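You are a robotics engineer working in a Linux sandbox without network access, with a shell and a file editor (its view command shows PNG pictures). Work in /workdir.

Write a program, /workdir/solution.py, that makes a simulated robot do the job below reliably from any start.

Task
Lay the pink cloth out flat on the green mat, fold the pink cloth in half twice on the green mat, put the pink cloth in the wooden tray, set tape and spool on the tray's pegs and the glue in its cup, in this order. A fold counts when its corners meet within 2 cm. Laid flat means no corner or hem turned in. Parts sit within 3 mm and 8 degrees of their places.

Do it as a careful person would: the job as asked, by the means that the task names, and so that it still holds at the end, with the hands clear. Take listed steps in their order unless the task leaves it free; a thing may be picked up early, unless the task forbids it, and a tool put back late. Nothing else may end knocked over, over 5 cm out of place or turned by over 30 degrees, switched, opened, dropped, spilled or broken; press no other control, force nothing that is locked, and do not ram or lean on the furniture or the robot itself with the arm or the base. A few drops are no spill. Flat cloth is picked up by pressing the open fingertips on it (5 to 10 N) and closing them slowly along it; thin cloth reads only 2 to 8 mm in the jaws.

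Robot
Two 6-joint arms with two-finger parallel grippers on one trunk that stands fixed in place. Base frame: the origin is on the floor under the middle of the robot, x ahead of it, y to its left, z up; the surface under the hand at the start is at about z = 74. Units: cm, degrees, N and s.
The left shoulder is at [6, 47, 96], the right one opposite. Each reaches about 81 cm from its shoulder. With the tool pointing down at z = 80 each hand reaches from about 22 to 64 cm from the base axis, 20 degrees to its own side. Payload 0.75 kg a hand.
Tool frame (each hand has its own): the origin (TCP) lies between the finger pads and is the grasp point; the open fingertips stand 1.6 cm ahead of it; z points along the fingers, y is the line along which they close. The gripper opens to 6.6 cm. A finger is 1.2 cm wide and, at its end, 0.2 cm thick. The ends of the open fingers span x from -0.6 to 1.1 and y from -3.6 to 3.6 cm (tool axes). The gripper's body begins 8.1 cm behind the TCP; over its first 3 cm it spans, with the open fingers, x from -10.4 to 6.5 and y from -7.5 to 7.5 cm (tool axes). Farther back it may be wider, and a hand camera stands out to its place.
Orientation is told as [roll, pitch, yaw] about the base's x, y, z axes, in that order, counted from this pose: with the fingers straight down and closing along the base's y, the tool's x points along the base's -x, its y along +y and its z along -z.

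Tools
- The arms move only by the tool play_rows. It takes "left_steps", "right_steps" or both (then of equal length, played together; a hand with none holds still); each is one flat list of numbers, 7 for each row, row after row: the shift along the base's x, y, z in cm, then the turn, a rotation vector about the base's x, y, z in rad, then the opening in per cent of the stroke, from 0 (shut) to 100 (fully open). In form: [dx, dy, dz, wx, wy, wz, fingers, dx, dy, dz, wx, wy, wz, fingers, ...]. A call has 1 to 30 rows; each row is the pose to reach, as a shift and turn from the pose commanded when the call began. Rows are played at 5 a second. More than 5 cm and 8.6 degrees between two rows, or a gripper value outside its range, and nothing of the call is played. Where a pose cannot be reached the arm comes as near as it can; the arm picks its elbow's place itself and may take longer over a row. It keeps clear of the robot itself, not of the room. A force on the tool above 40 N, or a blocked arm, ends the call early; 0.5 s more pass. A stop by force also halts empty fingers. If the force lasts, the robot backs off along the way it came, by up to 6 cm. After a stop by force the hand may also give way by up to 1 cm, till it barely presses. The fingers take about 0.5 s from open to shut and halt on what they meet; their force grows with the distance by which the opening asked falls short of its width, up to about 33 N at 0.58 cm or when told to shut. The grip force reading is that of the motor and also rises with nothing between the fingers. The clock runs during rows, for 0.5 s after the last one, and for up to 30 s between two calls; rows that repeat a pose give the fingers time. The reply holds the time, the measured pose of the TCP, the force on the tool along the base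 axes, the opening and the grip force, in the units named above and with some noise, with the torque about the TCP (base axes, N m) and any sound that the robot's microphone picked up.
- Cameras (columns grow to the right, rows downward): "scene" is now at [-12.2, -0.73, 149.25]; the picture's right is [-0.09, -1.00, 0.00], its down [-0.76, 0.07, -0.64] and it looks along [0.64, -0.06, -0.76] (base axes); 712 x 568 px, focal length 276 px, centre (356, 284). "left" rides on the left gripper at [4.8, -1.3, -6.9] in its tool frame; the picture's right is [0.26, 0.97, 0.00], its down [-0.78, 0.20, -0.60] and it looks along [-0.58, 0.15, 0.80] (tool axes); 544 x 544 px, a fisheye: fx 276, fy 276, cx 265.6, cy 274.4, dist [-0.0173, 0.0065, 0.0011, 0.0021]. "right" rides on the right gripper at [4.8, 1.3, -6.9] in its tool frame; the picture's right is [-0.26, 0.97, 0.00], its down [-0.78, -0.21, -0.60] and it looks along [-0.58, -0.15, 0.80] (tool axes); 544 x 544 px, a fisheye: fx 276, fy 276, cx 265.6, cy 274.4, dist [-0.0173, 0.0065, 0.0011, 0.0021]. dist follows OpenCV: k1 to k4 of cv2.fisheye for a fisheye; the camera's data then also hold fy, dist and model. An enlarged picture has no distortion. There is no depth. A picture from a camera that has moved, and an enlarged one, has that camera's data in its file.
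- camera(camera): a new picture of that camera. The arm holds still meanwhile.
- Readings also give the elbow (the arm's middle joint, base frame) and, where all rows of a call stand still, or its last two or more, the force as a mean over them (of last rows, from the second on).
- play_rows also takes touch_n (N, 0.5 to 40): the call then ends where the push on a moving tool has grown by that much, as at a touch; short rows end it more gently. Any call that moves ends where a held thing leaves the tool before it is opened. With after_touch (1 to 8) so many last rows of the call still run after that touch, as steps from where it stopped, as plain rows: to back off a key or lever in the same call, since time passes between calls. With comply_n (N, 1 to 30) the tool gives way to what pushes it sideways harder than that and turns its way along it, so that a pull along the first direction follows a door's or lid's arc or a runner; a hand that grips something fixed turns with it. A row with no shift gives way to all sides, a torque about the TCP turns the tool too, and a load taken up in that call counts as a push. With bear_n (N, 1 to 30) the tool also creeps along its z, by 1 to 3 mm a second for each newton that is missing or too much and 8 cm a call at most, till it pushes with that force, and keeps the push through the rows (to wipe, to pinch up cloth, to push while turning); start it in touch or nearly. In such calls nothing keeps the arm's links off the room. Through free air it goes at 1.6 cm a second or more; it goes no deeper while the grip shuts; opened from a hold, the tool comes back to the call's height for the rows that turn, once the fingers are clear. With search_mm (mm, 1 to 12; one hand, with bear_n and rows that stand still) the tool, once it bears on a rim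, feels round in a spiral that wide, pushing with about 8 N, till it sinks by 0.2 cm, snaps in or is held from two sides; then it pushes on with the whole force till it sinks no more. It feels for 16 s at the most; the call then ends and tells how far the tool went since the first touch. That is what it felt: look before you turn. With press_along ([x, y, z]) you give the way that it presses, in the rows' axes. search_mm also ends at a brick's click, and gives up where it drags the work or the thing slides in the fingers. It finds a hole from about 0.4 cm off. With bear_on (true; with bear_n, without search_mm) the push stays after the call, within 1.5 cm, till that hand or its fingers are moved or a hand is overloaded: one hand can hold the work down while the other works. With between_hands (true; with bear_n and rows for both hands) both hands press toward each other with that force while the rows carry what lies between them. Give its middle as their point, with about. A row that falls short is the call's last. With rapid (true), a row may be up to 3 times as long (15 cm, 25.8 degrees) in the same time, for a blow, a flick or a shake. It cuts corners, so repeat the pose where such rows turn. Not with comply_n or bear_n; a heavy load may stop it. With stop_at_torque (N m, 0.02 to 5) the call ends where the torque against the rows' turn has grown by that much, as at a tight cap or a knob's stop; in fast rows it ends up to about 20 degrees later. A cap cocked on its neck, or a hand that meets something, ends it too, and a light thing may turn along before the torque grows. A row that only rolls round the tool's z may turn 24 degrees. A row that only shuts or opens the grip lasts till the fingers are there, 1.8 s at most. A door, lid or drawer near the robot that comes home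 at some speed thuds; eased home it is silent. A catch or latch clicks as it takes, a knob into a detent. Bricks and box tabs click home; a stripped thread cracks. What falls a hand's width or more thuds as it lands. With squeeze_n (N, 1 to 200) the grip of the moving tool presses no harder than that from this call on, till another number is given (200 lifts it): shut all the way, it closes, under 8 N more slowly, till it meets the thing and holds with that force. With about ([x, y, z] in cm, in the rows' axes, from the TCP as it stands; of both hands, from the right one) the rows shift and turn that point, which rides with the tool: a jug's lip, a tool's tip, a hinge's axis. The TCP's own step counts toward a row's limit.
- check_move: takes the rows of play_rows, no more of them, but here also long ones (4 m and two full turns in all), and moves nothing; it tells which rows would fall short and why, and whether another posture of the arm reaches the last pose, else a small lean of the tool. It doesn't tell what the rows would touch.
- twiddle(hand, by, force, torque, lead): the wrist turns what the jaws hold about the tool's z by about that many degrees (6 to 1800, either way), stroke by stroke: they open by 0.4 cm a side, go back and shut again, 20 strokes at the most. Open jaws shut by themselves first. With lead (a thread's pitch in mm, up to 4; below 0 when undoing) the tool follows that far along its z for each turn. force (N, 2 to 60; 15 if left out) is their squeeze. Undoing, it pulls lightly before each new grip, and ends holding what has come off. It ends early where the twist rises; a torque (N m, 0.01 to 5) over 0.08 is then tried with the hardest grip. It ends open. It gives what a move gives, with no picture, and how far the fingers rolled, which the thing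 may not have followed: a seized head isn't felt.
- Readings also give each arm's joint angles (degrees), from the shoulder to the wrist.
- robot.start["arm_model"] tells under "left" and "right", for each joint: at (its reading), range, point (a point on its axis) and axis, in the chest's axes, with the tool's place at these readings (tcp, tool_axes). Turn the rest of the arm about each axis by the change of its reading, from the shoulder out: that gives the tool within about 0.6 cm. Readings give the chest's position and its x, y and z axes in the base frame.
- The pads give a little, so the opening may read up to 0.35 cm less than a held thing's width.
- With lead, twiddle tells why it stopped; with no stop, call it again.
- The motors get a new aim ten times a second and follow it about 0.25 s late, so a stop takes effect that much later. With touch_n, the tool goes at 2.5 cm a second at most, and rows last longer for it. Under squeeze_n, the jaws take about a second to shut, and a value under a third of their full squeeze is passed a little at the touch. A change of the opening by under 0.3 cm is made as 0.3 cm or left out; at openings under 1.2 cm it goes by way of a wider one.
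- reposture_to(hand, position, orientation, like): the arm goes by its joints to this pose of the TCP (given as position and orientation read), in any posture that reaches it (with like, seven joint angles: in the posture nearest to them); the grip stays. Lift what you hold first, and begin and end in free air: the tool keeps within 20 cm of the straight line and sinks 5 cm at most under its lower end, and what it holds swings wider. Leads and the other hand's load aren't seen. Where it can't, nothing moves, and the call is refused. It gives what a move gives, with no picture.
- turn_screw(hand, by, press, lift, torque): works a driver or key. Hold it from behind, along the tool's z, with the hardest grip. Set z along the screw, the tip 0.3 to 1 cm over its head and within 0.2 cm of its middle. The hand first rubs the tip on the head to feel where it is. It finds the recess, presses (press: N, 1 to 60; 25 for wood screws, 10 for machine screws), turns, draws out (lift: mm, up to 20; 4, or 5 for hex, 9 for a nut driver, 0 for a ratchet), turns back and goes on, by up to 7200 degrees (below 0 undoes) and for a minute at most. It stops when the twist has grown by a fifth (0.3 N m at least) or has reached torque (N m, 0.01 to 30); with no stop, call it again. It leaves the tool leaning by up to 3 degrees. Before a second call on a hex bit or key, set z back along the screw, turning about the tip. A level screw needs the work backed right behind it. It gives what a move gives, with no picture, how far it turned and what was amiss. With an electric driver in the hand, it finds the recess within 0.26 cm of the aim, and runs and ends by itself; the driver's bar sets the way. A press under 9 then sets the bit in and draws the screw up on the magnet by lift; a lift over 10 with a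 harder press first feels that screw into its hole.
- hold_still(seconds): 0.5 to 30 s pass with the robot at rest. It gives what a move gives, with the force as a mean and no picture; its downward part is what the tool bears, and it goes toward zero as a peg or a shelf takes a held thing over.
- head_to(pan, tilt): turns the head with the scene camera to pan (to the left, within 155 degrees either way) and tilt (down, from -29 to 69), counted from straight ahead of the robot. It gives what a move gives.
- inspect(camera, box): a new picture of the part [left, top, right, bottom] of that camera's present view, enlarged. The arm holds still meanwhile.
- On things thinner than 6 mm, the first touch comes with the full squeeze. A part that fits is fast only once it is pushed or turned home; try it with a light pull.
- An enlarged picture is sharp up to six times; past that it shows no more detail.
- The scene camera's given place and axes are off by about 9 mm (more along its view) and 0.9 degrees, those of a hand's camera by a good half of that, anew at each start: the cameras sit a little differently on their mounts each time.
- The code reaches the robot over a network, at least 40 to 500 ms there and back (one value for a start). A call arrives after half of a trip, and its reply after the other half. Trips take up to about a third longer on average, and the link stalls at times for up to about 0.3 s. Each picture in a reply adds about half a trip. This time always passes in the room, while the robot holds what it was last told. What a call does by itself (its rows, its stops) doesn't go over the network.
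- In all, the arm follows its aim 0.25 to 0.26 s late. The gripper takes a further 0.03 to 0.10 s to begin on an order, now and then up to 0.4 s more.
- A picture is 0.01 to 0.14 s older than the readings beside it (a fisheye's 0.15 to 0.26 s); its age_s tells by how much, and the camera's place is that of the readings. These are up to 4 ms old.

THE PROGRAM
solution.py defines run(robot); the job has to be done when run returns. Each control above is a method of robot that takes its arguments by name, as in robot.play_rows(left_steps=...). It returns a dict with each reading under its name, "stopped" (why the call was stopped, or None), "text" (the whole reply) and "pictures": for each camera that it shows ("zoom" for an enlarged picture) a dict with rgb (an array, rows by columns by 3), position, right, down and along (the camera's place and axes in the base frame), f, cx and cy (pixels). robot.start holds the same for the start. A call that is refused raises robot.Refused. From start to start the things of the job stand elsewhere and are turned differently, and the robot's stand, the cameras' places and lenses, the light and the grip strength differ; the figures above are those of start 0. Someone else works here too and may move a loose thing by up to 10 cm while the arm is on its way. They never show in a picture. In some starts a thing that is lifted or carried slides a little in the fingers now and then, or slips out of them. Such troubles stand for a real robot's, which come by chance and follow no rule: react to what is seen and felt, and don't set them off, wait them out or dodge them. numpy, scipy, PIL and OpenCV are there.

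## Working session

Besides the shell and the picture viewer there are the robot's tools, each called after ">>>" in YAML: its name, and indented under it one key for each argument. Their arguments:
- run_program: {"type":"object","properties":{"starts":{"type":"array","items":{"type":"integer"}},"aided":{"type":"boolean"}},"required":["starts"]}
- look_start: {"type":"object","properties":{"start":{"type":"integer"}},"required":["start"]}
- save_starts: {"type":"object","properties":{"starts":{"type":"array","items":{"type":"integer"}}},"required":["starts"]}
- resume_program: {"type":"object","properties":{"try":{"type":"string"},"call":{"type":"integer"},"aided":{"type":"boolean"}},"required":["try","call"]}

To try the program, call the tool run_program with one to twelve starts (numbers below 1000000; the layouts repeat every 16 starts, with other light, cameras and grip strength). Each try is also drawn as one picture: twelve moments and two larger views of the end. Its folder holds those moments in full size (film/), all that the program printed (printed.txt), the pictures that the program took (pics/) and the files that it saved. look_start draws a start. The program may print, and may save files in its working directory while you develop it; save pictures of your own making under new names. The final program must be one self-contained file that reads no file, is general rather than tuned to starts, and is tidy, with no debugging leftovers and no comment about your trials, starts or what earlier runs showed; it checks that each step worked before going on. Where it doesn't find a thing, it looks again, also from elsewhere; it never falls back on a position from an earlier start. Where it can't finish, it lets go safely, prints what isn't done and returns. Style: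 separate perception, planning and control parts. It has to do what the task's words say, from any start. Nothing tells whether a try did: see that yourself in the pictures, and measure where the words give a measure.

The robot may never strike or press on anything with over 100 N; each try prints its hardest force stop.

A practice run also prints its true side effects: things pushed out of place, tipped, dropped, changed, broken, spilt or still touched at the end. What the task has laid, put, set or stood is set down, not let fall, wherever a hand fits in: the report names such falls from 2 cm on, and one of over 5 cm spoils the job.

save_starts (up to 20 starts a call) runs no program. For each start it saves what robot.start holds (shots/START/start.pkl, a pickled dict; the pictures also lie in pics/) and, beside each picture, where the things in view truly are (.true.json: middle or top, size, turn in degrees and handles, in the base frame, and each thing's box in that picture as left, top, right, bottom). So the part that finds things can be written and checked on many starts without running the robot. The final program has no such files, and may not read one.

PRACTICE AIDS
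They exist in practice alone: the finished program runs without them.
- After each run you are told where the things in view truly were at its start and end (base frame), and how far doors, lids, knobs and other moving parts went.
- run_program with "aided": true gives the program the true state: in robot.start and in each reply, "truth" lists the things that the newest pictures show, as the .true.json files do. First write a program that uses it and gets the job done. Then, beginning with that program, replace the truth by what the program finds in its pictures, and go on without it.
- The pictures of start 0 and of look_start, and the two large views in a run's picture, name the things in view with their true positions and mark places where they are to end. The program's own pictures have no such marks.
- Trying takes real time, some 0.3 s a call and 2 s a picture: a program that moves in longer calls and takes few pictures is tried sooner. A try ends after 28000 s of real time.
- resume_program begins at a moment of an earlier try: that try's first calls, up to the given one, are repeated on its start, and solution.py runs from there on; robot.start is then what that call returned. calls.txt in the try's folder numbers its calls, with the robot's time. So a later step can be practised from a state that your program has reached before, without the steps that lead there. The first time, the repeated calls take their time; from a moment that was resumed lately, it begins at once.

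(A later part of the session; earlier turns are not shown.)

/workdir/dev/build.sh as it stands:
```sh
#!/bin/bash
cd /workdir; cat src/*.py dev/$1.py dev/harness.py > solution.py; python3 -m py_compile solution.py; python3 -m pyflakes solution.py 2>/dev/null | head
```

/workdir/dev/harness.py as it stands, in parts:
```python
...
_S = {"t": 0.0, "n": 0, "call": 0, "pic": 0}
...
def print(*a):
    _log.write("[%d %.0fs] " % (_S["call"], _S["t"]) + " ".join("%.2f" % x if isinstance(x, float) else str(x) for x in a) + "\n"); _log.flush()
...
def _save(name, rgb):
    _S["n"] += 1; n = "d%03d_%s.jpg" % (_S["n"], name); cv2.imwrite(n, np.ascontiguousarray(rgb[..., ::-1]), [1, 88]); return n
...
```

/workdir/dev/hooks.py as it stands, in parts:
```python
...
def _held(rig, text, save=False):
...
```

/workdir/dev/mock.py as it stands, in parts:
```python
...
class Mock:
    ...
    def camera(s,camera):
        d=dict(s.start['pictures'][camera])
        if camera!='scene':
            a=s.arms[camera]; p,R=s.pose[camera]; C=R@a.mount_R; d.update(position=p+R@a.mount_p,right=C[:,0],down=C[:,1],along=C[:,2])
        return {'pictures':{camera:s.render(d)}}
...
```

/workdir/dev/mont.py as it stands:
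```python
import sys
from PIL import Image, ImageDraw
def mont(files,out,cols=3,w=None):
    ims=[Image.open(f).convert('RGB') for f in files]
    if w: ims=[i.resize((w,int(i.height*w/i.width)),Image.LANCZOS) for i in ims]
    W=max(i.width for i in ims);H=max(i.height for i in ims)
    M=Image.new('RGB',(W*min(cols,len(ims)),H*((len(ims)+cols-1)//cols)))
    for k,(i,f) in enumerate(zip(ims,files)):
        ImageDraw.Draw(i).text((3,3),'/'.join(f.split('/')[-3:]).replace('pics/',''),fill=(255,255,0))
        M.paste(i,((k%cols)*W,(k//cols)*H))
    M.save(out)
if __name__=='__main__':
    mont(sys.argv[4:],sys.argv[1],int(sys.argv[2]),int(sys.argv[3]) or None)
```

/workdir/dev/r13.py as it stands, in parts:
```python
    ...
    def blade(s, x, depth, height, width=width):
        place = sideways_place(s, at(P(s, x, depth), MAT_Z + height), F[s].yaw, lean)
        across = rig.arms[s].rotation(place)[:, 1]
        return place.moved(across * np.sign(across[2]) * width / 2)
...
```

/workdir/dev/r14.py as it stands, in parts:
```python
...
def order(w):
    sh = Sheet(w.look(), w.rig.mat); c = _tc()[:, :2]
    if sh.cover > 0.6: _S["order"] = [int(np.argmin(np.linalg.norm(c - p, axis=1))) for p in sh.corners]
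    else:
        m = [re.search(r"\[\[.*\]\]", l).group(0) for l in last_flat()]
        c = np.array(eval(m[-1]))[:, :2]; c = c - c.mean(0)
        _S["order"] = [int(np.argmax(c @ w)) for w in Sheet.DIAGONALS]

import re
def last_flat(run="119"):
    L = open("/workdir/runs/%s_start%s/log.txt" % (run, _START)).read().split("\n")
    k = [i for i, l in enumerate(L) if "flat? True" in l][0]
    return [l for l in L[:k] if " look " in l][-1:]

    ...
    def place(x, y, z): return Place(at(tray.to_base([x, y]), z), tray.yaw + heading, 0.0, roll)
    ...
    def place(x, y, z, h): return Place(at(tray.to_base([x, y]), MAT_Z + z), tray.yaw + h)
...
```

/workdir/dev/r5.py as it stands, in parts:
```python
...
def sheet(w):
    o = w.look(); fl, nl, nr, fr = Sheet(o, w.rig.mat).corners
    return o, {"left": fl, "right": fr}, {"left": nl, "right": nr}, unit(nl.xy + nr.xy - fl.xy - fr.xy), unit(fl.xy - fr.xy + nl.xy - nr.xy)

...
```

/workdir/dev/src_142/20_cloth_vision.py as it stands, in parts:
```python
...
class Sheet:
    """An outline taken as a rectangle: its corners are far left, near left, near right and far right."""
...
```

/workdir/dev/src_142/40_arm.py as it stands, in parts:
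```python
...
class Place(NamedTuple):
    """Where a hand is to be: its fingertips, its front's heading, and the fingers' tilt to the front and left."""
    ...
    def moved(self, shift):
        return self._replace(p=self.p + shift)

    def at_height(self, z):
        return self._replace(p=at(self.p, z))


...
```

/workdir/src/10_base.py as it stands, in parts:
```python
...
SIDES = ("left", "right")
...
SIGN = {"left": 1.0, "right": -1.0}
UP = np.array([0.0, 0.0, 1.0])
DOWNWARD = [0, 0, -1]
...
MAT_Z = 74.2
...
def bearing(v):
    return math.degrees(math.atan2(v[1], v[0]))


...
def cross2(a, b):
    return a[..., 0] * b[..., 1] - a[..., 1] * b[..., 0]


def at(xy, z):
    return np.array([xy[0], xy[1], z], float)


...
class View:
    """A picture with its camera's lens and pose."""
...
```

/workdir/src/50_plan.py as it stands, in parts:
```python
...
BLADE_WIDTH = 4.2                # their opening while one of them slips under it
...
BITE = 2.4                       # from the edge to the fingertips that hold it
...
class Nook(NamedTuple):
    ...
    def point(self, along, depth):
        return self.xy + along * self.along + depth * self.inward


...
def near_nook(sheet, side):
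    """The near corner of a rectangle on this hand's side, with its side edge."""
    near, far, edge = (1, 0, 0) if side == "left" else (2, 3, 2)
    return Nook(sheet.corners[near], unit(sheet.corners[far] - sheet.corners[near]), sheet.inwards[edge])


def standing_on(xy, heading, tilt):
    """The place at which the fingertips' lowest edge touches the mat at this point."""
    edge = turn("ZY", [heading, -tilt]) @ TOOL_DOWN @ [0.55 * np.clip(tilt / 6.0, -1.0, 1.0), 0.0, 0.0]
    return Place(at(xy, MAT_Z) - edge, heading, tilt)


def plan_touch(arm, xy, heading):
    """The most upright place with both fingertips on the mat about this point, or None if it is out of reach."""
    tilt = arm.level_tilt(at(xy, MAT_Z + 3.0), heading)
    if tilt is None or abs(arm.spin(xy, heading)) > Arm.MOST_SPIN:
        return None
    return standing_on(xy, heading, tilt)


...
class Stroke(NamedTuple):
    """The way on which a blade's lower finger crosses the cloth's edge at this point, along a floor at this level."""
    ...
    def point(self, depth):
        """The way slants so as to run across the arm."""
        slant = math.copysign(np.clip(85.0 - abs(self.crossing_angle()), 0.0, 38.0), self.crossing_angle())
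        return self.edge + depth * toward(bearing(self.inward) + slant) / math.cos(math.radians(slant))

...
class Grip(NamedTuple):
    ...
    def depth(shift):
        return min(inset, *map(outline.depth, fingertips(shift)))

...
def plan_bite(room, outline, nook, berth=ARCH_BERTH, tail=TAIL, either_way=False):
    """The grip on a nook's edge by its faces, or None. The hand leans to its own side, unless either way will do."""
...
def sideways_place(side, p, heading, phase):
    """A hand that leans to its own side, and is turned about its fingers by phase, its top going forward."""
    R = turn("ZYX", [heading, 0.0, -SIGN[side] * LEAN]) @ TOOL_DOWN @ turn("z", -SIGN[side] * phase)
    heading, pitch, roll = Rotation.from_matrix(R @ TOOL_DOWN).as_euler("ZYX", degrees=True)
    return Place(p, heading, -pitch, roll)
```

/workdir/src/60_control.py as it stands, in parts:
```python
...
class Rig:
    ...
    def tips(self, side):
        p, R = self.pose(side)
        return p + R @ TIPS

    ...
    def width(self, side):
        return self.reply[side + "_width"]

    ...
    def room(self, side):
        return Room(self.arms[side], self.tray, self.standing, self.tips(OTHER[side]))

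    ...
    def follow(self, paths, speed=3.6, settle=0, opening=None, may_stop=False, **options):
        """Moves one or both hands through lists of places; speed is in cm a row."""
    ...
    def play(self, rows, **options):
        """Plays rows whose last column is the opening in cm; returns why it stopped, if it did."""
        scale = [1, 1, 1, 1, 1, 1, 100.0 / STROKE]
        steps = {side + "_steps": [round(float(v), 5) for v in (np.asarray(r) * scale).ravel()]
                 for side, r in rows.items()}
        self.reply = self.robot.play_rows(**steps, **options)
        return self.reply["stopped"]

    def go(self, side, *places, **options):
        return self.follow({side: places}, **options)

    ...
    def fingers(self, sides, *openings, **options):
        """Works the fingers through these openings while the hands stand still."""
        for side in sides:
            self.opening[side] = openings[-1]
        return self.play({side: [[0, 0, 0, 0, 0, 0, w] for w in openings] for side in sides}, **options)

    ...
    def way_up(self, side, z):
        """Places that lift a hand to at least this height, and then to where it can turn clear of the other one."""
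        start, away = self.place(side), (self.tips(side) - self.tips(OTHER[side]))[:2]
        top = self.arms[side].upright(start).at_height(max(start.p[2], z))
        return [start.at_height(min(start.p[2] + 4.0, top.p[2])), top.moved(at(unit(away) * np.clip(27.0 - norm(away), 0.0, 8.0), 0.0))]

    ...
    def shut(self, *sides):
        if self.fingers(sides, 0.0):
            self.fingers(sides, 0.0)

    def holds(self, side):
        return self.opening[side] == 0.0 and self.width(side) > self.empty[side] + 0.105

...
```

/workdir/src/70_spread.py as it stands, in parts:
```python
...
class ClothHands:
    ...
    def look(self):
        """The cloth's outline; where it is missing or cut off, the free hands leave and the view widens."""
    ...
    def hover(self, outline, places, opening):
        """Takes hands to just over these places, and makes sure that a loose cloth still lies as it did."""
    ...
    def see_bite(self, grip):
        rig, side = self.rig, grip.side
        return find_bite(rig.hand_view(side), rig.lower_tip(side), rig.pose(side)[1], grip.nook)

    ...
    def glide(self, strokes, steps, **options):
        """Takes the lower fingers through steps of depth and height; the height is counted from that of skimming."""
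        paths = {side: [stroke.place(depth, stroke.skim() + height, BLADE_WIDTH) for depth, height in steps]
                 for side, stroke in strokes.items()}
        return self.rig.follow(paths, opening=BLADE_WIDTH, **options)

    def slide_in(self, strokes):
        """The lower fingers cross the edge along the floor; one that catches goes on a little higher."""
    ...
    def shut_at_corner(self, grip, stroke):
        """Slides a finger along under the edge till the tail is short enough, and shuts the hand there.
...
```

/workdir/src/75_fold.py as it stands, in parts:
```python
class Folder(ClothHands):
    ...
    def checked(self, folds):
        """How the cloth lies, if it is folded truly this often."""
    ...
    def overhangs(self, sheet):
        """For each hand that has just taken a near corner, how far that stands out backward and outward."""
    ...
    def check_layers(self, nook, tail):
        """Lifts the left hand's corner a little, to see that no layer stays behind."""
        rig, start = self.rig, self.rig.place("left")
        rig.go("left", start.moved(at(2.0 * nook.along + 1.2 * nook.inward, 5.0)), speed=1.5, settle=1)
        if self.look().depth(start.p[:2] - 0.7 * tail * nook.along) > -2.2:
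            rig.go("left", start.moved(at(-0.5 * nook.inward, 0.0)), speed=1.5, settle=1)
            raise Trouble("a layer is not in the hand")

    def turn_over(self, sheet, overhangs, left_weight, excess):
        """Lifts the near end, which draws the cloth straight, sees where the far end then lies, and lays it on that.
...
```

```bash
cd /workdir; cat >> dev/r14.py <<'EOF'

def pic(rig, side, name):
    keep = _S.get("truth"); n = _save(name + "_" + side[0], View(rig.robot.camera(camera=side)["pictures"][side]).rgb[130:470, 110:450]); _S["truth"] = keep; return n

def nip(F, sheet, side, deep=3.0, out=1.4, tail=2.0, force=5.0, roll=3.0, anchor=1.0, steps=7):
    rig = F.rig; nook = near_nook(sheet, side)
    p = nook.point(tail, 0.0); p = p - sheet.outline.depth(p) * nook.inward
    w, heading = deep + out, bearing(nook.along)
    stand = Place(at(p + (deep - w / 2) * nook.inward, MAT_Z), heading, 0.0, -SIGN[side] * roll)
    F.hover(sheet.outline, {side: stand}, w)
    rig.follow({side: [stand.moved(0.6 * UP)]}, speed=1.2, settle=1)
    rig.fingers([side], *[w] * 10, bear_n=force, press_along=DOWNWARD)
    print("  nip stand", side, pic(rig, side, "stand"), rig.tips(side) - stand.p)
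    rows = [[*(anchor * nook.inward * (w - c) / 2), 0, 0, 0, 0, c] for c in np.linspace(w, 0.0, steps)[1:]]
    rig.play({side: rows[:steps // 2]}, bear_n=force, press_along=DOWNWARD); pic(rig, side, "half")
    rest = np.array(rows[steps // 2:] + rows[-1:] * 2); rest[:, :2] -= rows[steps // 2 - 1][:2]
    rig.opening[side] = 0.0
    if rig.play({side: rest}, bear_n=force, press_along=DOWNWARD): rig.shut(side)
    print("  nipped", side, pic(rig, side, "nipped"), rig.tips(side) - stand.p, rig.width(side))
    xy = rig.tips(side)[:2]
    rig.go(side, rig.place(side).moved(1.0 * UP), sideways_place(side, at(xy, MAT_Z + 1.3), heading, 0.0), speed=1.0, may_stop=True)
    print("  leant", side, pic(rig, side, "leant"), rig.width(side))

def exp_nip(F, sides=("right", "left"), fold=True, **k):
    order(F); sheet = Sheet(F.look(), F.rig.mat)
    for side in sides: nip(F, sheet, side, **k)
    F.overhangs(sheet)
    if fold and all(F.rig.holds(s) for s in SIDES):
        deep = k.get("deep", 3.0)
        F.check_layers(near_nook(sheet, "left"), 2.0)
        F.turn_over(sheet, [np.array([k.get("tail", 2.0), deep / 1.2])] * 2, 0.8, (0.6, 0.0)); F.checked(2)
EOF
dev/build.sh r14; cat > dev/queue <<'EOF'
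145 exp_nip(F)
EOF
cat dev/last.sh; sed -n 145,153p runs/145_start2/calls.txt | cut -c1-150
```

```text
#!/bin/bash
# usage: last.sh N [cols] [width] [pattern]  - logs of the last N runs and a montage of their pictures
cd /workdir; date +%H:%M; n=${1:-1}; rs=$(ls -d runs/* | tail -$n)
for r in $rs; do echo "== $r"; grep -v "   pull \[" $r/log.txt | cut -c1-${W:-250}; done
rm -f /tmp/m.png; f=""; for r in $rs; do f="$f $(ls $r/d*${4:-}*.jpg 2>/dev/null)"; done
python3 dev/mont.py /tmp/m.png ${2:-4} ${3:-400} $f
145 290.1 s play_rows
146 290.3 s inspect
147 291.7 s play_rows
148 294.2 s play_rows
149 298.5 s play_rows
150 303.6 s play_rows
151 303.8 s inspect
152 309.0 s play_rows
153 309.2 s inspect
```

>>> resume_program:
  try: "145_start2"
  call: 151
  aided: true

```text
start 2: the program ran to its end; ended at 305 s after 2 calls; force stops 0; side effects: none; picture: runs/146_start2/film.png
truly, at the start (base frame, cm): pink cloth middle [48.4, 31.3, 76.6], its own corners [[42.0, 41.1, 74.6], [41.3, 31.9, 75.2], [39.2, 21.7, 75.8], [56.8, 34.5, 74.1]], 26% lying open; green mat top [49.0, -10.0, 74.2], turned -90.0 degrees; wooden tray top [56.0, -47.0, 74.5], turned -90.0 degrees; narrow green tape roll middle [30.1, -37.9, 74.8], turned 178.0 degrees; copper wire spool middle [27.9, -45.9, 76.0], turned -173.0 degrees; small white glue bottle middle [29.2, -61.4, 78.7], turned -124.0 degrees; wooden tray middle [51.5, -47.0, 75.7], turned -90.0 degrees
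truly, at the end (base frame, cm): pink cloth middle [47.5, -4.1, 74.5], its own corners [[65.7, 2.1, 74.4], [65.5, 2.2, 74.3], [31.1, 5.8, 74.3], [31.6, 5.5, 74.4]], 48% lying open; green mat top [49.0, -10.0, 74.2], turned -90.0 degrees; wooden tray top [56.0, -47.0, 74.5], turned -90.0 degrees; narrow green tape roll middle [30.1, -37.9, 74.8], turned 178.0 degrees; copper wire spool middle [27.9, -45.9, 76.0], turned -173.0 degrees; small white glue bottle middle [29.2, -61.4, 78.7], turned -124.0 degrees; wooden tray middle [51.5, -47.0, 75.7], turned -90.0 degrees
EXC og.txt" % (run, _START)).read().split("\n")
        ~~~~^^^^^^^^^^^^^^^^^^^^^^^^^^^^^^^^^^^^^^^^^^^^^^^^^^^^
FileNotFoundError: [Errno 2] No such file or directory: '/workdir/runs/119_start2/log.txt'
```

```bash
cd /workdir; sed -i 's/def last_flat(run="119")/def last_flat(run="145")/' dev/r14.py; dev/build.sh r14; echo '145 exp_nip(F)' > dev/queue
```

```text
(no output)
```

>>> resume_program:
  try: "145_start2"
  call: 151
  aided: true

```text
start 2: the program ran to its end; ended at 362 s after 43 calls; force stops 0; side effects: none; picture: runs/147_start2/film.png
truly, at the start (base frame, cm): pink cloth middle [48.4, 31.3, 76.6], its own corners [[42.0, 41.1, 74.6], [41.3, 31.9, 75.2], [39.2, 21.7, 75.8], [56.8, 34.5, 74.1]], 26% lying open; green mat top [49.0, -10.0, 74.2], turned -90.0 degrees; wooden tray top [56.0, -47.0, 74.5], turned -90.0 degrees; narrow green tape roll middle [30.1, -37.9, 74.8], turned 178.0 degrees; copper wire spool middle [27.9, -45.9, 76.0], turned -173.0 degrees; small white glue bottle middle [29.2, -61.4, 78.7], turned -124.0 degrees; wooden tray middle [51.5, -47.0, 75.7], turned -90.0 degrees
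truly, at the end (base frame, cm): pink cloth middle [48.4, -2.4, 74.7], its own corners [[56.8, 4.6, 74.5], [56.6, 4.9, 74.4], [54.7, 0.4, 74.6], [55.4, 2.8, 76.6]], 24% lying open; green mat top [49.0, -10.0, 74.2], turned -90.0 degrees; wooden tray top [56.0, -47.0, 74.5], turned -90.0 degrees; narrow green tape roll middle [30.1, -37.9, 74.8], turned 178.0 degrees; copper wire spool middle [27.9, -45.9, 76.0], turned -173.0 degrees; small white glue bottle middle [29.2, -61.4, 78.7], turned -124.0 degrees; wooden tray middle [51.5, -47.0, 75.7], turned -90.0 degrees
```

```bash
cd /workdir; dev/last.sh 1 5 360
```

```text
09:26
== runs/147_start2
[1 305s] 145 exp_nip(F) 09:23:55
[2 305s]   look d001_scene.jpg cover 0.48 [[65.7, 2.1, 74.4], [65.5, 2.2, 74.3], [31.1, 5.8, 74.3], [31.6, 5.5, 74.4]] 0.48
[3 305s]   look d002_scene.jpg cover 0.48 [[65.7, 2.1, 74.4], [65.5, 2.2, 74.3], [31.1, 5.8, 74.3], [31.6, 5.5, 74.4]] 0.48
[8 314s]   nip stand right d003_stand_r.jpg [0.36 0.05 0.03]
[12 318s]   nipped right d005_nipped_r.jpg [1.09 2.26 0.01] 0.25
[14 320s]   leant right d006_leant_r.jpg 0.24
[18 328s]   nip stand left d007_stand_l.jpg [ 0.44 -0.17  0.18]
[22 332s]   nipped left d009_nipped_l.jpg [ 0.65 -2.42  0.25] 0.20
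[24 335s]   leant left d010_leant_l.jpg 0.18
[25 335s]   overhangs [array([2.34, 1.12]), array([2.81, 1.33])]
[26 335s]   HELD shut d011_shut.jpg corner-tips [-1.3  1.2 -0.8] [-1.2  0.6 -0.3] tips [32.   3.1  0.8] [31.4 -7.7  0.7] far [64.2  3.8  0. ] [64.3  3.6  0.1] [0.18, 0.24]
[28 338s]   look d012_scene.jpg cover 0.43 [[64.4, 2.8, 74.4], [64.3, 3.0, 74.3], [32.6, 2.2, 79.1], [33.0, 1.5, 79.5]] 0.46
[28 338s]   layers depth -2.64
[28 338s] STAGE turn_over [0.18, 0.24]
[30 342s]   look d013_scene.jpg cover 0.23 [[56.9, 3.7, 74.4], [57.1, 3.8, 74.3], [31.0, 4.2, 90.0], [31.9, 4.2, 89.6]] 0.37
[32 347s]    corner d014_corner.jpg moved [ 0.15 -0.24] err [ 0.1 -0.2]
[33 347s]    corner d015_corner.jpg moved [-0.16 -2.32] err [  0.79 -13.18]
[35 350s]    goal [54.25 -3.44] -11.98 10.26
[36 350s]   HELD down  corner-tips [-0.2 -1.7 -0.5] [ 0.8 -0.4  0.2] tips [54.8  1.7  1.3] [53.1 -8.4  1.6] far [57.1  4.6  0.1] [57.3  4.3  0.1] [0.18, 0.25]
[43 362s]   look d017_scene.jpg cover 0.24 [[56.8, 4.6, 74.5], [56.6, 4.9, 74.4], [54.7, 0.4, 74.6], [55.4, 2.8, 76.6]] 0.24
[43 362s]   folded? 2 flaw 0.67 rough 0.11 cover 0.236 sides [15.89 17.56 17.6  17.31] diag [24.05 24.27] dents [0.09 0.17 0.05 0.47] cham [0.74 0.17 0.28 1.03] ext 17.0 mid [48.15 -2.18] TRUE gap 4.9 far-near L [-0.7 -2.4 -2. ] R [-0.2  0.3 -0.1] L-
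[43 362s] 09:26:40
[43 362s] real time 166
```

View /tmp/m.png

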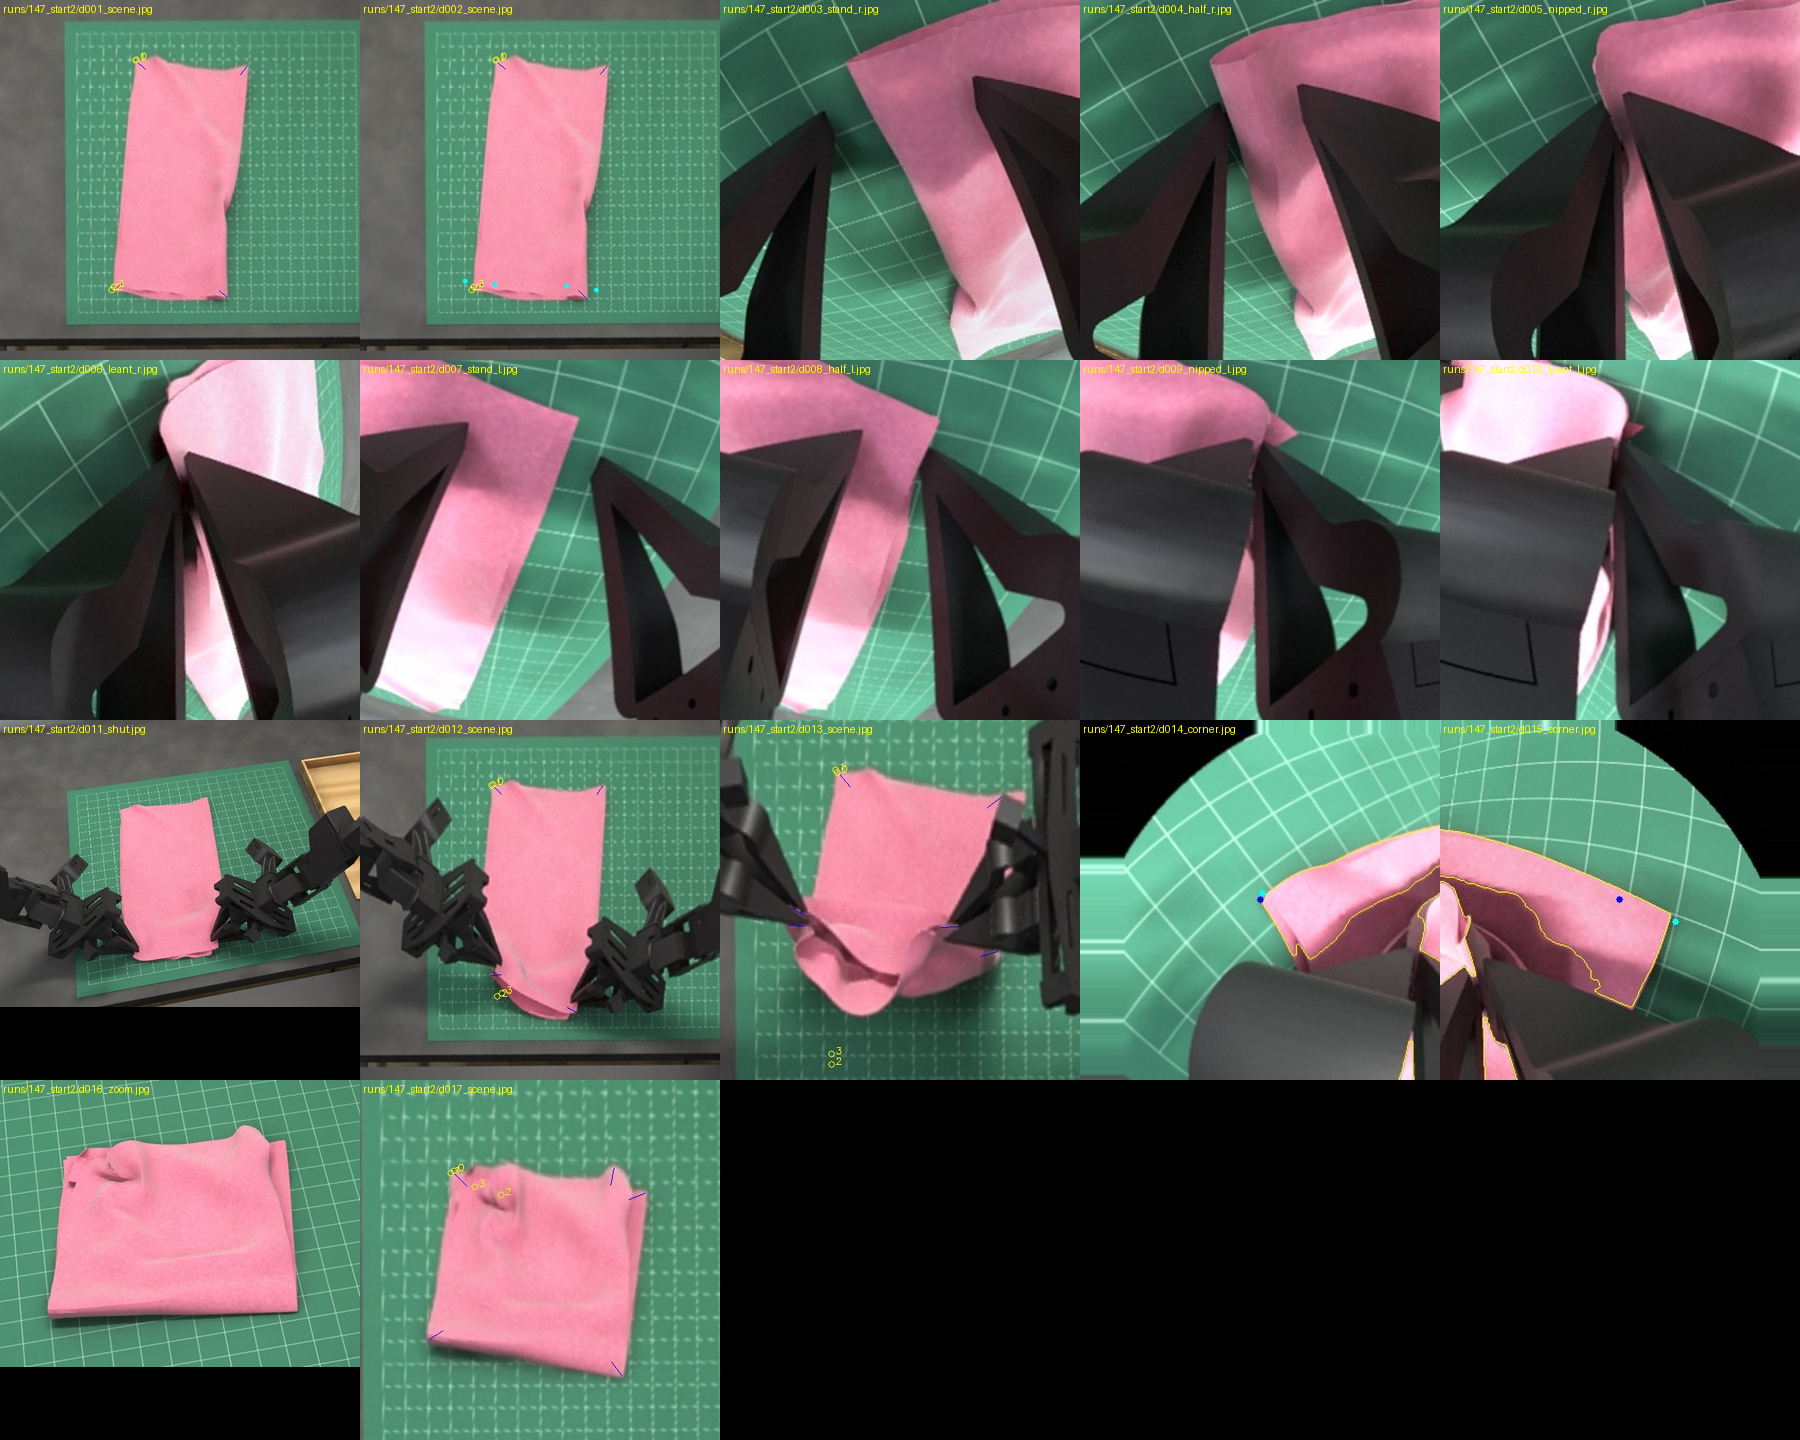

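```bash
cd /workdir; cat >> dev/r14.py <<'EOF'

def nip2(F, outline, side, nook, berth, deep, out=1.3, force=5.0, roll=3.0, swing=0.0):
    rig = F.rig
    p = nook.point(berth, 0.0); p = p - outline.depth(p) * nook.inward
    w, heading = deep + out, bearing(nook.along) + swing
    stand = plan_touch(rig.arms[side], p + (deep - w / 2) * nook.inward, heading)
    stand = stand._replace(roll=roll * np.sign(cross2(nook.along, nook.inward))); print("  stand", stand)
    rig.follow({side: rig.way_up(side, MAT_Z + 9.0) + [stand.moved(9.0 * UP), stand.moved(3.0 * UP)]}, opening=w)
    rig.follow({side: [stand.moved(0.6 * UP)]}, speed=1.2, settle=1)
    rows = [[0, 0, 0, 0, 0, 0, w]] * 9 + [[*(nook.inward * (w - c) / 2), 0, 0, 0, 0, c] for c in np.linspace(w, 0.0, 6)[1:]]
    rig.opening[side] = 0.0
    if rig.play({side: rows + rows[-1:] * 2}, bear_n=force, press_along=DOWNWARD): rig.shut(side)
    print("  nipped", side, pic(rig, side, "nipped"), rig.tips(side) - stand.p, rig.width(side))
    return p

def exp_help(F, berth=10.0, h=5.0, entry=5.5, deep=3.0, pull=1.0, rdeep=2.0, fold=True, rtail=1.6, lean=40.0):
    rig = F.rig; order(F); sheet = Sheet(F.look(), rig.mat); nook = near_nook(sheet, "left")
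    grip = plan_bite(rig.room("left"), sheet.outline, nook)
    p = nip2(F, sheet.outline, "right", nook, berth, deep)
    top = Place(at(p + (deep - pull) * nook.inward, MAT_Z + h), bearing(nook.along), 0.0, lean)
    rig.go("right", rig.place("right").moved(1.2 * UP), top, speed=1.0, settle=1)
    _held(rig, "lifted", True)
    stroke = Stroke(grip.blade, nook.point(entry, 0.3), nook.inward, MAT_Z)
    rig.go("left", stroke.place(-6.0, 8.0, BLADE_WIDTH), opening=BLADE_WIDTH)
    F.glide({"left": stroke}, ((-3.5, 2.5), (-2.0, 0.7)), speed=2.0, settle=2); pic(rig, "left", "mouth")
    F.glide({"left": stroke}, ((-1.2, 0.25), (BITE - 0.3, 0.25)), speed=0.8, settle=1)
    print("  shut", F.shut_at_corner(grip, stroke), rig.width("left"))
    _held(rig, "bitten", True)
    rig.go("right", top.at_height(MAT_Z + 2.0), speed=1.5); rig.fingers(["right"], 2.5); rig.go("right", top.moved([0, -3.0, 3.0]), speed=1.5)
    _held(rig, "freed", True)
    if not fold: return
    now = Sheet(F.look(), rig.mat); rn = near_nook(now, "right")
    nip2(F, now.outline, "right", rn, rtail, rdeep)
    xy = rig.tips("right")[:2]
    rig.go("right", rig.place("right").moved(1.0 * UP), sideways_place("right", at(xy, MAT_Z + 1.3), bearing(rn.along), 0.0), speed=1.0, may_stop=True)
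    o = F.overhangs(sheet); o[1] = np.array([rtail, rdeep / 1.2])
    F.check_layers(nook, o[0][0])
    F.turn_over(sheet, o, 0.9, (0.6, 0.0)); F.checked(2)
EOF
dev/build.sh r14; echo '145 exp_help(F)' > dev/queue
```

```text
(no output)
```

>>> resume_program:
  try: "145_start2"
  call: 151
  aided: true

```text
start 2: the program ran to its end; ended at 350 s after 34 calls; force stops 0; side effects: kit cloth is still touched; picture: runs/148_start2/film.png
truly, at the start (base frame, cm): pink cloth middle [48.4, 31.3, 76.6], its own corners [[42.0, 41.1, 74.6], [41.3, 31.9, 75.2], [39.2, 21.7, 75.8], [56.8, 34.5, 74.1]], 26% lying open; green mat top [49.0, -10.0, 74.2], turned -90.0 degrees; wooden tray top [56.0, -47.0, 74.5], turned -90.0 degrees; narrow green tape roll middle [30.1, -37.9, 74.8], turned 178.0 degrees; copper wire spool middle [27.9, -45.9, 76.0], turned -173.0 degrees; small white glue bottle middle [29.2, -61.4, 78.7], turned -124.0 degrees; wooden tray middle [51.5, -47.0, 75.7], turned -90.0 degrees
truly, at the end (base frame, cm): pink cloth middle [45.6, -3.3, 74.7], its own corners [[61.1, 5.2, 74.4], [60.9, 5.2, 74.3], [31.6, 6.9, 74.3], [30.7, 5.8, 76.9]], 47% lying open; green mat top [49.0, -10.0, 74.2], turned -90.0 degrees; wooden tray top [56.0, -47.0, 74.5], turned -90.0 degrees; narrow green tape roll middle [30.1, -37.9, 74.8], turned 178.0 degrees; copper wire spool middle [27.9, -45.9, 76.0], turned -173.0 degrees; small white glue bottle middle [29.2, -61.4, 78.7], turned -124.0 degrees
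EXC layers(nook, o[0][0])
    ~~~~~~~~~~~~~~^^^^^^^^^^^^^^^
  File "solution.py", line 1974, in check_layers
    raise Trouble("a layer is not in the hand")
<run_path>.Trouble: a layer is not in the hand
```

```bash
cd /workdir; rm runs/$(ls runs | tail -1)/d00[12]_*; dev/last.sh 1 5 360
```

```text
09:30
== runs/148_start2
[1 305s] 145 exp_help(F) 09:28:16
[2 305s]   look d001_scene.jpg cover 0.48 [[65.7, 2.1, 74.4], [65.5, 2.2, 74.3], [31.1, 5.8, 74.3], [31.6, 5.5, 74.4]] 0.48
[3 305s]   look d002_scene.jpg cover 0.48 [[65.7, 2.1, 74.4], [65.5, 2.2, 74.3], [31.1, 5.8, 74.3], [31.6, 5.5, 74.4]] 0.48
[3 305s]   stand Place(p=array([40.56,  4.63, 74.41]), heading=-5.762140546733553, tilt=22.0, roll=np.float64(-3.0))
[7 316s]   nipped right d003_nipped_r.jpg [-0.09 -0.92 -0.02] 0.20
[8 319s]      SHORT right [39.94  3.54 79.2 ] [38.66  2.7  76.28] [47.2, 44.6, 0.0, 85.9, 52.2, 27.4, 14.4]
[9 319s]   HELD lifted d004_lifted.jpg corner-tips [ -1.4 -35.7 -28.2] [22.5  3.2 -1.9] tips [32.4 42.3 28.6] [38.7  2.7  2. ] far [31.2  7.3  0. ] [61.   5.9  0. ] [0.0, 0.2]
[14 327s]      bite left d006_bite.jpg cover 0.6 tail 3.9 true tail 3.2 out 2.4 z 1.0 tipz 0.47 want 2.30
[16 329s]      bite left d007_bite.jpg cover 1.4 tail 2.2 true tail 1.8 out 2.3 z 1.5 tipz 0.49 want 2.30
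[18 332s]   shut True 0.18
[19 332s]   HELD bitten d008_bitten.jpg corner-tips [-0.4  3.9 -1.2] [-1.4  2.6  1.3] tips [31.7  3.3  1.2] [38.6  2.7  2.2] far [60.7  6.   0. ] [60.9  6.   0.1] [0.18, 0.2]
[23 336s]   HELD freed d009_freed.jpg corner-tips [-0.3  4.2 -1.1] [-1.4  2.5  1.3] tips [31.9  3.5  1.1] [39.6  0.9  8. ] far [60.8  6.   0. ] [61.   6.   0.1] [0.18, 2.51]
[24 336s]   look d010_scene.jpg cover 0.29 [[61.1, 5.2, 74.4], [60.9, 5.2, 74.3], [31.7, 6.9, 74.3], [30.6, 5.2, 76.7]] 0.46
[24 336s]   stand Place(p=array([ 22.26, -10.41,  74.2 ]), heading=29.151830305118846, tilt=0.0, roll=np.float64(3.0))
[25 341s]      TIGHT -0.2 [array([ 22.26, -10.41,  83.2 ]), array([ 22.26, -10.41,  77.2 ])]
[26 342s]      TIGHT -1.3 [array([ 22.26, -10.41,  74.8 ])]
[28 343s]   nipped right d011_nipped_r.jpg [ 0.16 -0.25  0.56] 3.30
[29 346s]      TIGHT -0.7 [array([ 22.43, -10.66,  75.76]), array([ 22.43, -10.66,  75.5 ])]
[30 346s]   overhangs [array([2.68, 3.2 ]), array([2. , 1.9])]
[31 346s]   HELD shut d012_shut.jpg corner-tips [-0.3  4.1 -1. ] [-1.4  2.5  1.3] tips [31.8  3.5  1. ] [ 22.4 -10.6   1.4] far [60.8  6.   0. ] [61.   6.   0.1] [0.18, 0.0]
[33 348s]   look d013_scene.jpg cover 0.45 [[61.1, 5.2, 74.4], [60.9, 5.2, 74.3], [31.6, 6.9, 74.3], [32.4, 3.5, 81.5]] 0.46
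[33 348s]   layers depth -0.09
[34 350s] Traceback (most recent call last):
  File "solution.py", line 2535, in run
    try: _run(_Robot(robot))
         ~~~~^^^^^^^^^^^^^^^
  File "solution.py", line 2245, in run
    exec(cmd, globals(), dict(rig=rig, F=Folder(rig), S=Stower(rig)))
    ~~~~^^^^^^^^^^^^^^^^^^^^^^^^^^^^^^^^^^^^^^^^^^^^^^^^^^^^^^^^^^^^^
  File "<string>", line 1, in <module>
  File "solution.py", line 2449, in exp_help
    F.check_layers(nook, o[0][0])
    ~~~~~~~~~~~~~~^^^^^^^^^^^^^^^
  File "solution.py", line 1974, in check_layers
    raise Trouble("a layer is not in the hand")
<run_path>.Trouble: a layer is not in the hand

[34 350s] real time 130
```

View /tmp/m.png

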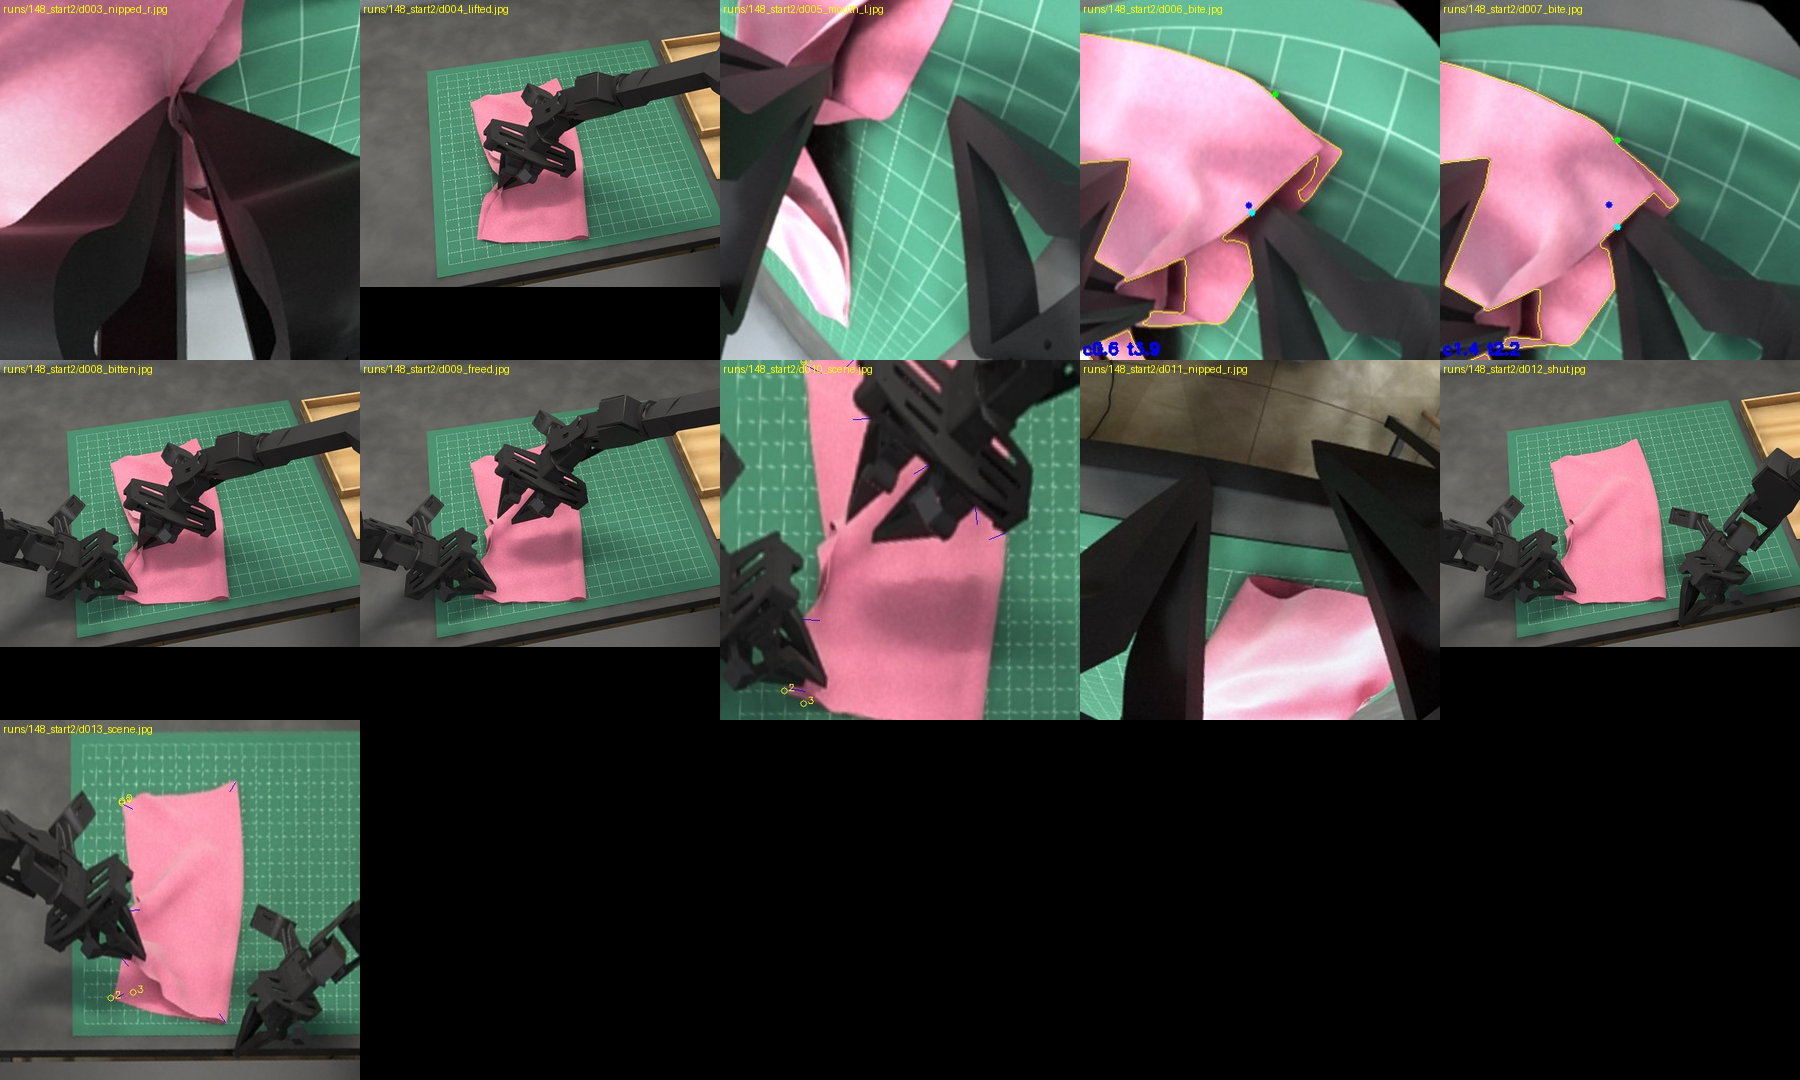

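```bash
cd /workdir; cat >> dev/r14.py <<'EOF'

def shove(F, sheet, side, base=5.4, push=2.2, out=0.8, inset=1.8, force=5.0, tilt=0.0, roll=2.0):
    rig = F.rig; nook = near_nook(sheet, side)
    hem = nook.point(0.0, inset); hem = hem - sheet.outline.depth(hem + 0.5 * nook.along) * nook.along + 0.5 * nook.along
    w, heading = base + out, bearing(nook.inward)
    stand = standing_on(hem + (base - w / 2) * nook.along, heading, tilt)._replace(roll=roll * SIGN[side])
    rig.follow({side: rig.way_up(side, MAT_Z + 9.0) + [stand.moved(9.0 * UP), stand.moved(3.0 * UP)]}, opening=w)
    rig.follow({side: [stand.moved(0.6 * UP)]}, speed=1.2, settle=1)
    end = base - push
    rows = [[0, 0, 0, 0, 0, 0, w]] * 9 + [[*(nook.along * (w - c) / 2), 0, 0, 0, 0, c] for c in np.linspace(w, end, 5)[1:]]
    rig.opening[side] = end
    rig.play({side: rows + rows[-1:] * 2}, bear_n=force, press_along=DOWNWARD)
    print("  shoved", side, pic(rig, side, "shoved"), rig.tips(side) - stand.p, rig.width(side))
    grip = plan_bite(rig.room(side), sheet.outline, nook)
    stroke = Stroke(grip.blade, nook.point((rig.tips(side)[:2] - nook.xy) @ nook.along, 0.3), nook.inward, MAT_Z)
    rig.go(side, rig.place(side).moved(4.0 * UP), stroke.place(-3.0, 5.0, 0.0)._replace(roll=stroke.blade.roll / 5), speed=1.5)
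    F.glide({side: stroke}, ((-3.5, 2.5), (-2.0, 0.7)), speed=2.0, settle=2); pic(rig, side, "mouth")
    return grip, stroke

def exp_shove(F, fold=False, **k):
    rig = F.rig; order(F); sheet = Sheet(F.look(), rig.mat)
    made = {side: shove(F, sheet, side, **k) for side in SIDES}
    strokes = {side: m[1] for side, m in made.items()}
    F.slide_in(strokes)
    for side, (grip, stroke) in made.items():
        F.see_bite(grip)
EOF
dev/build.sh r14; echo '145 exp_shove(F)' > dev/queue
```

```text
(no output)
```

>>> resume_program:
  try: "145_start2"
  call: 151
  aided: true

```text
start 2: the program ran to its end; ended at 333 s after 14 calls; force stops 0; side effects: kit cloth is still touched; picture: runs/149_start2/film.png
truly, at the start (base frame, cm): pink cloth middle [48.4, 31.3, 76.6], its own corners [[42.0, 41.1, 74.6], [41.3, 31.9, 75.2], [39.2, 21.7, 75.8], [56.8, 34.5, 74.1]], 26% lying open; green mat top [49.0, -10.0, 74.2], turned -90.0 degrees; wooden tray top [56.0, -47.0, 74.5], turned -90.0 degrees; narrow green tape roll middle [30.1, -37.9, 74.8], turned 178.0 degrees; copper wire spool middle [27.9, -45.9, 76.0], turned -173.0 degrees; small white glue bottle middle [29.2, -61.4, 78.7], turned -124.0 degrees; wooden tray middle [51.5, -47.0, 75.7], turned -90.0 degrees
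truly, at the end (base frame, cm): pink cloth middle [47.5, -4.1, 74.5], its own corners [[65.5, 2.3, 74.4], [65.4, 2.4, 74.3], [30.7, 5.0, 74.3], [30.8, 4.8, 74.4]], 47% lying open; green mat top [49.0, -10.0, 74.2], turned -90.0 degrees; wooden tray top [56.0, -47.0, 74.5], turned -90.0 degrees; narrow green tape roll middle [30.1, -37.9, 74.8], turned 178.0 degrees; copper wire spool middle [27.9, -45.9, 76.0], turned -173.0 degrees; small white glue bottle middle [29.2, -61.4, 78.7], turned -124.0 degrees; wooden tray middle [51.5, -47.0, 75.7], turned -90.0 degrees
EXC stroke = Stroke(grip.blade, nook.point((rig.tips(side)[:2] - nook.xy) @ nook.along, 0.3), nook.inward, MAT_Z)
                    ^^^^^^^^^^
AttributeError: 'NoneType' object has no attribute 'blade'
```

```bash
cd /workdir; rm runs/$(ls runs | tail -1)/d00[12]_*; dev/last.sh 1 3 400
```

```text
09:33
== runs/149_start2
[1 305s] 145 exp_shove(F) 09:31:51
[2 305s]   look d001_scene.jpg cover 0.48 [[65.7, 2.1, 74.4], [65.5, 2.2, 74.3], [31.1, 5.8, 74.3], [31.6, 5.5, 74.4]] 0.48
[3 305s]   look d002_scene.jpg cover 0.48 [[65.7, 2.1, 74.4], [65.5, 2.2, 74.3], [31.1, 5.8, 74.3], [31.6, 5.5, 74.4]] 0.48
[7 316s]   shoved left d003_shoved_l.jpg [ 1.51 -0.71  0.16] 3.21
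[14 333s]   shoved right d005_shoved_r.jpg [ 1.93  0.21 -0.07] 2.94
[14 333s] Traceback (most recent call last):
  File "solution.py", line 2561, in run
    try: _run(_Robot(robot))
         ~~~~^^^^^^^^^^^^^^^
  File "solution.py", line 2245, in run
    exec(cmd, globals(), dict(rig=rig, F=Folder(rig), S=Stower(rig)))
    ~~~~^^^^^^^^^^^^^^^^^^^^^^^^^^^^^^^^^^^^^^^^^^^^^^^^^^^^^^^^^^^^^
  File "<string>", line 1, in <module>
  File "solution.py", line 2472, in exp_shove
    made = {side: shove(F, sheet, side, **k) for side in SIDES}
                  ~~~~~^^^^^^^^^^^^^^^^^^^^^
  File "solution.py", line 2465, in shove
    stroke = Stroke(grip.blade, nook.point((rig.tips(side)[:2] - nook.xy) @ nook.along, 0.3), nook.inward, MAT_Z)
                    ^^^^^^^^^^
AttributeError: 'NoneType' object has no attribute 'blade'

[14 333s] real time 55
```

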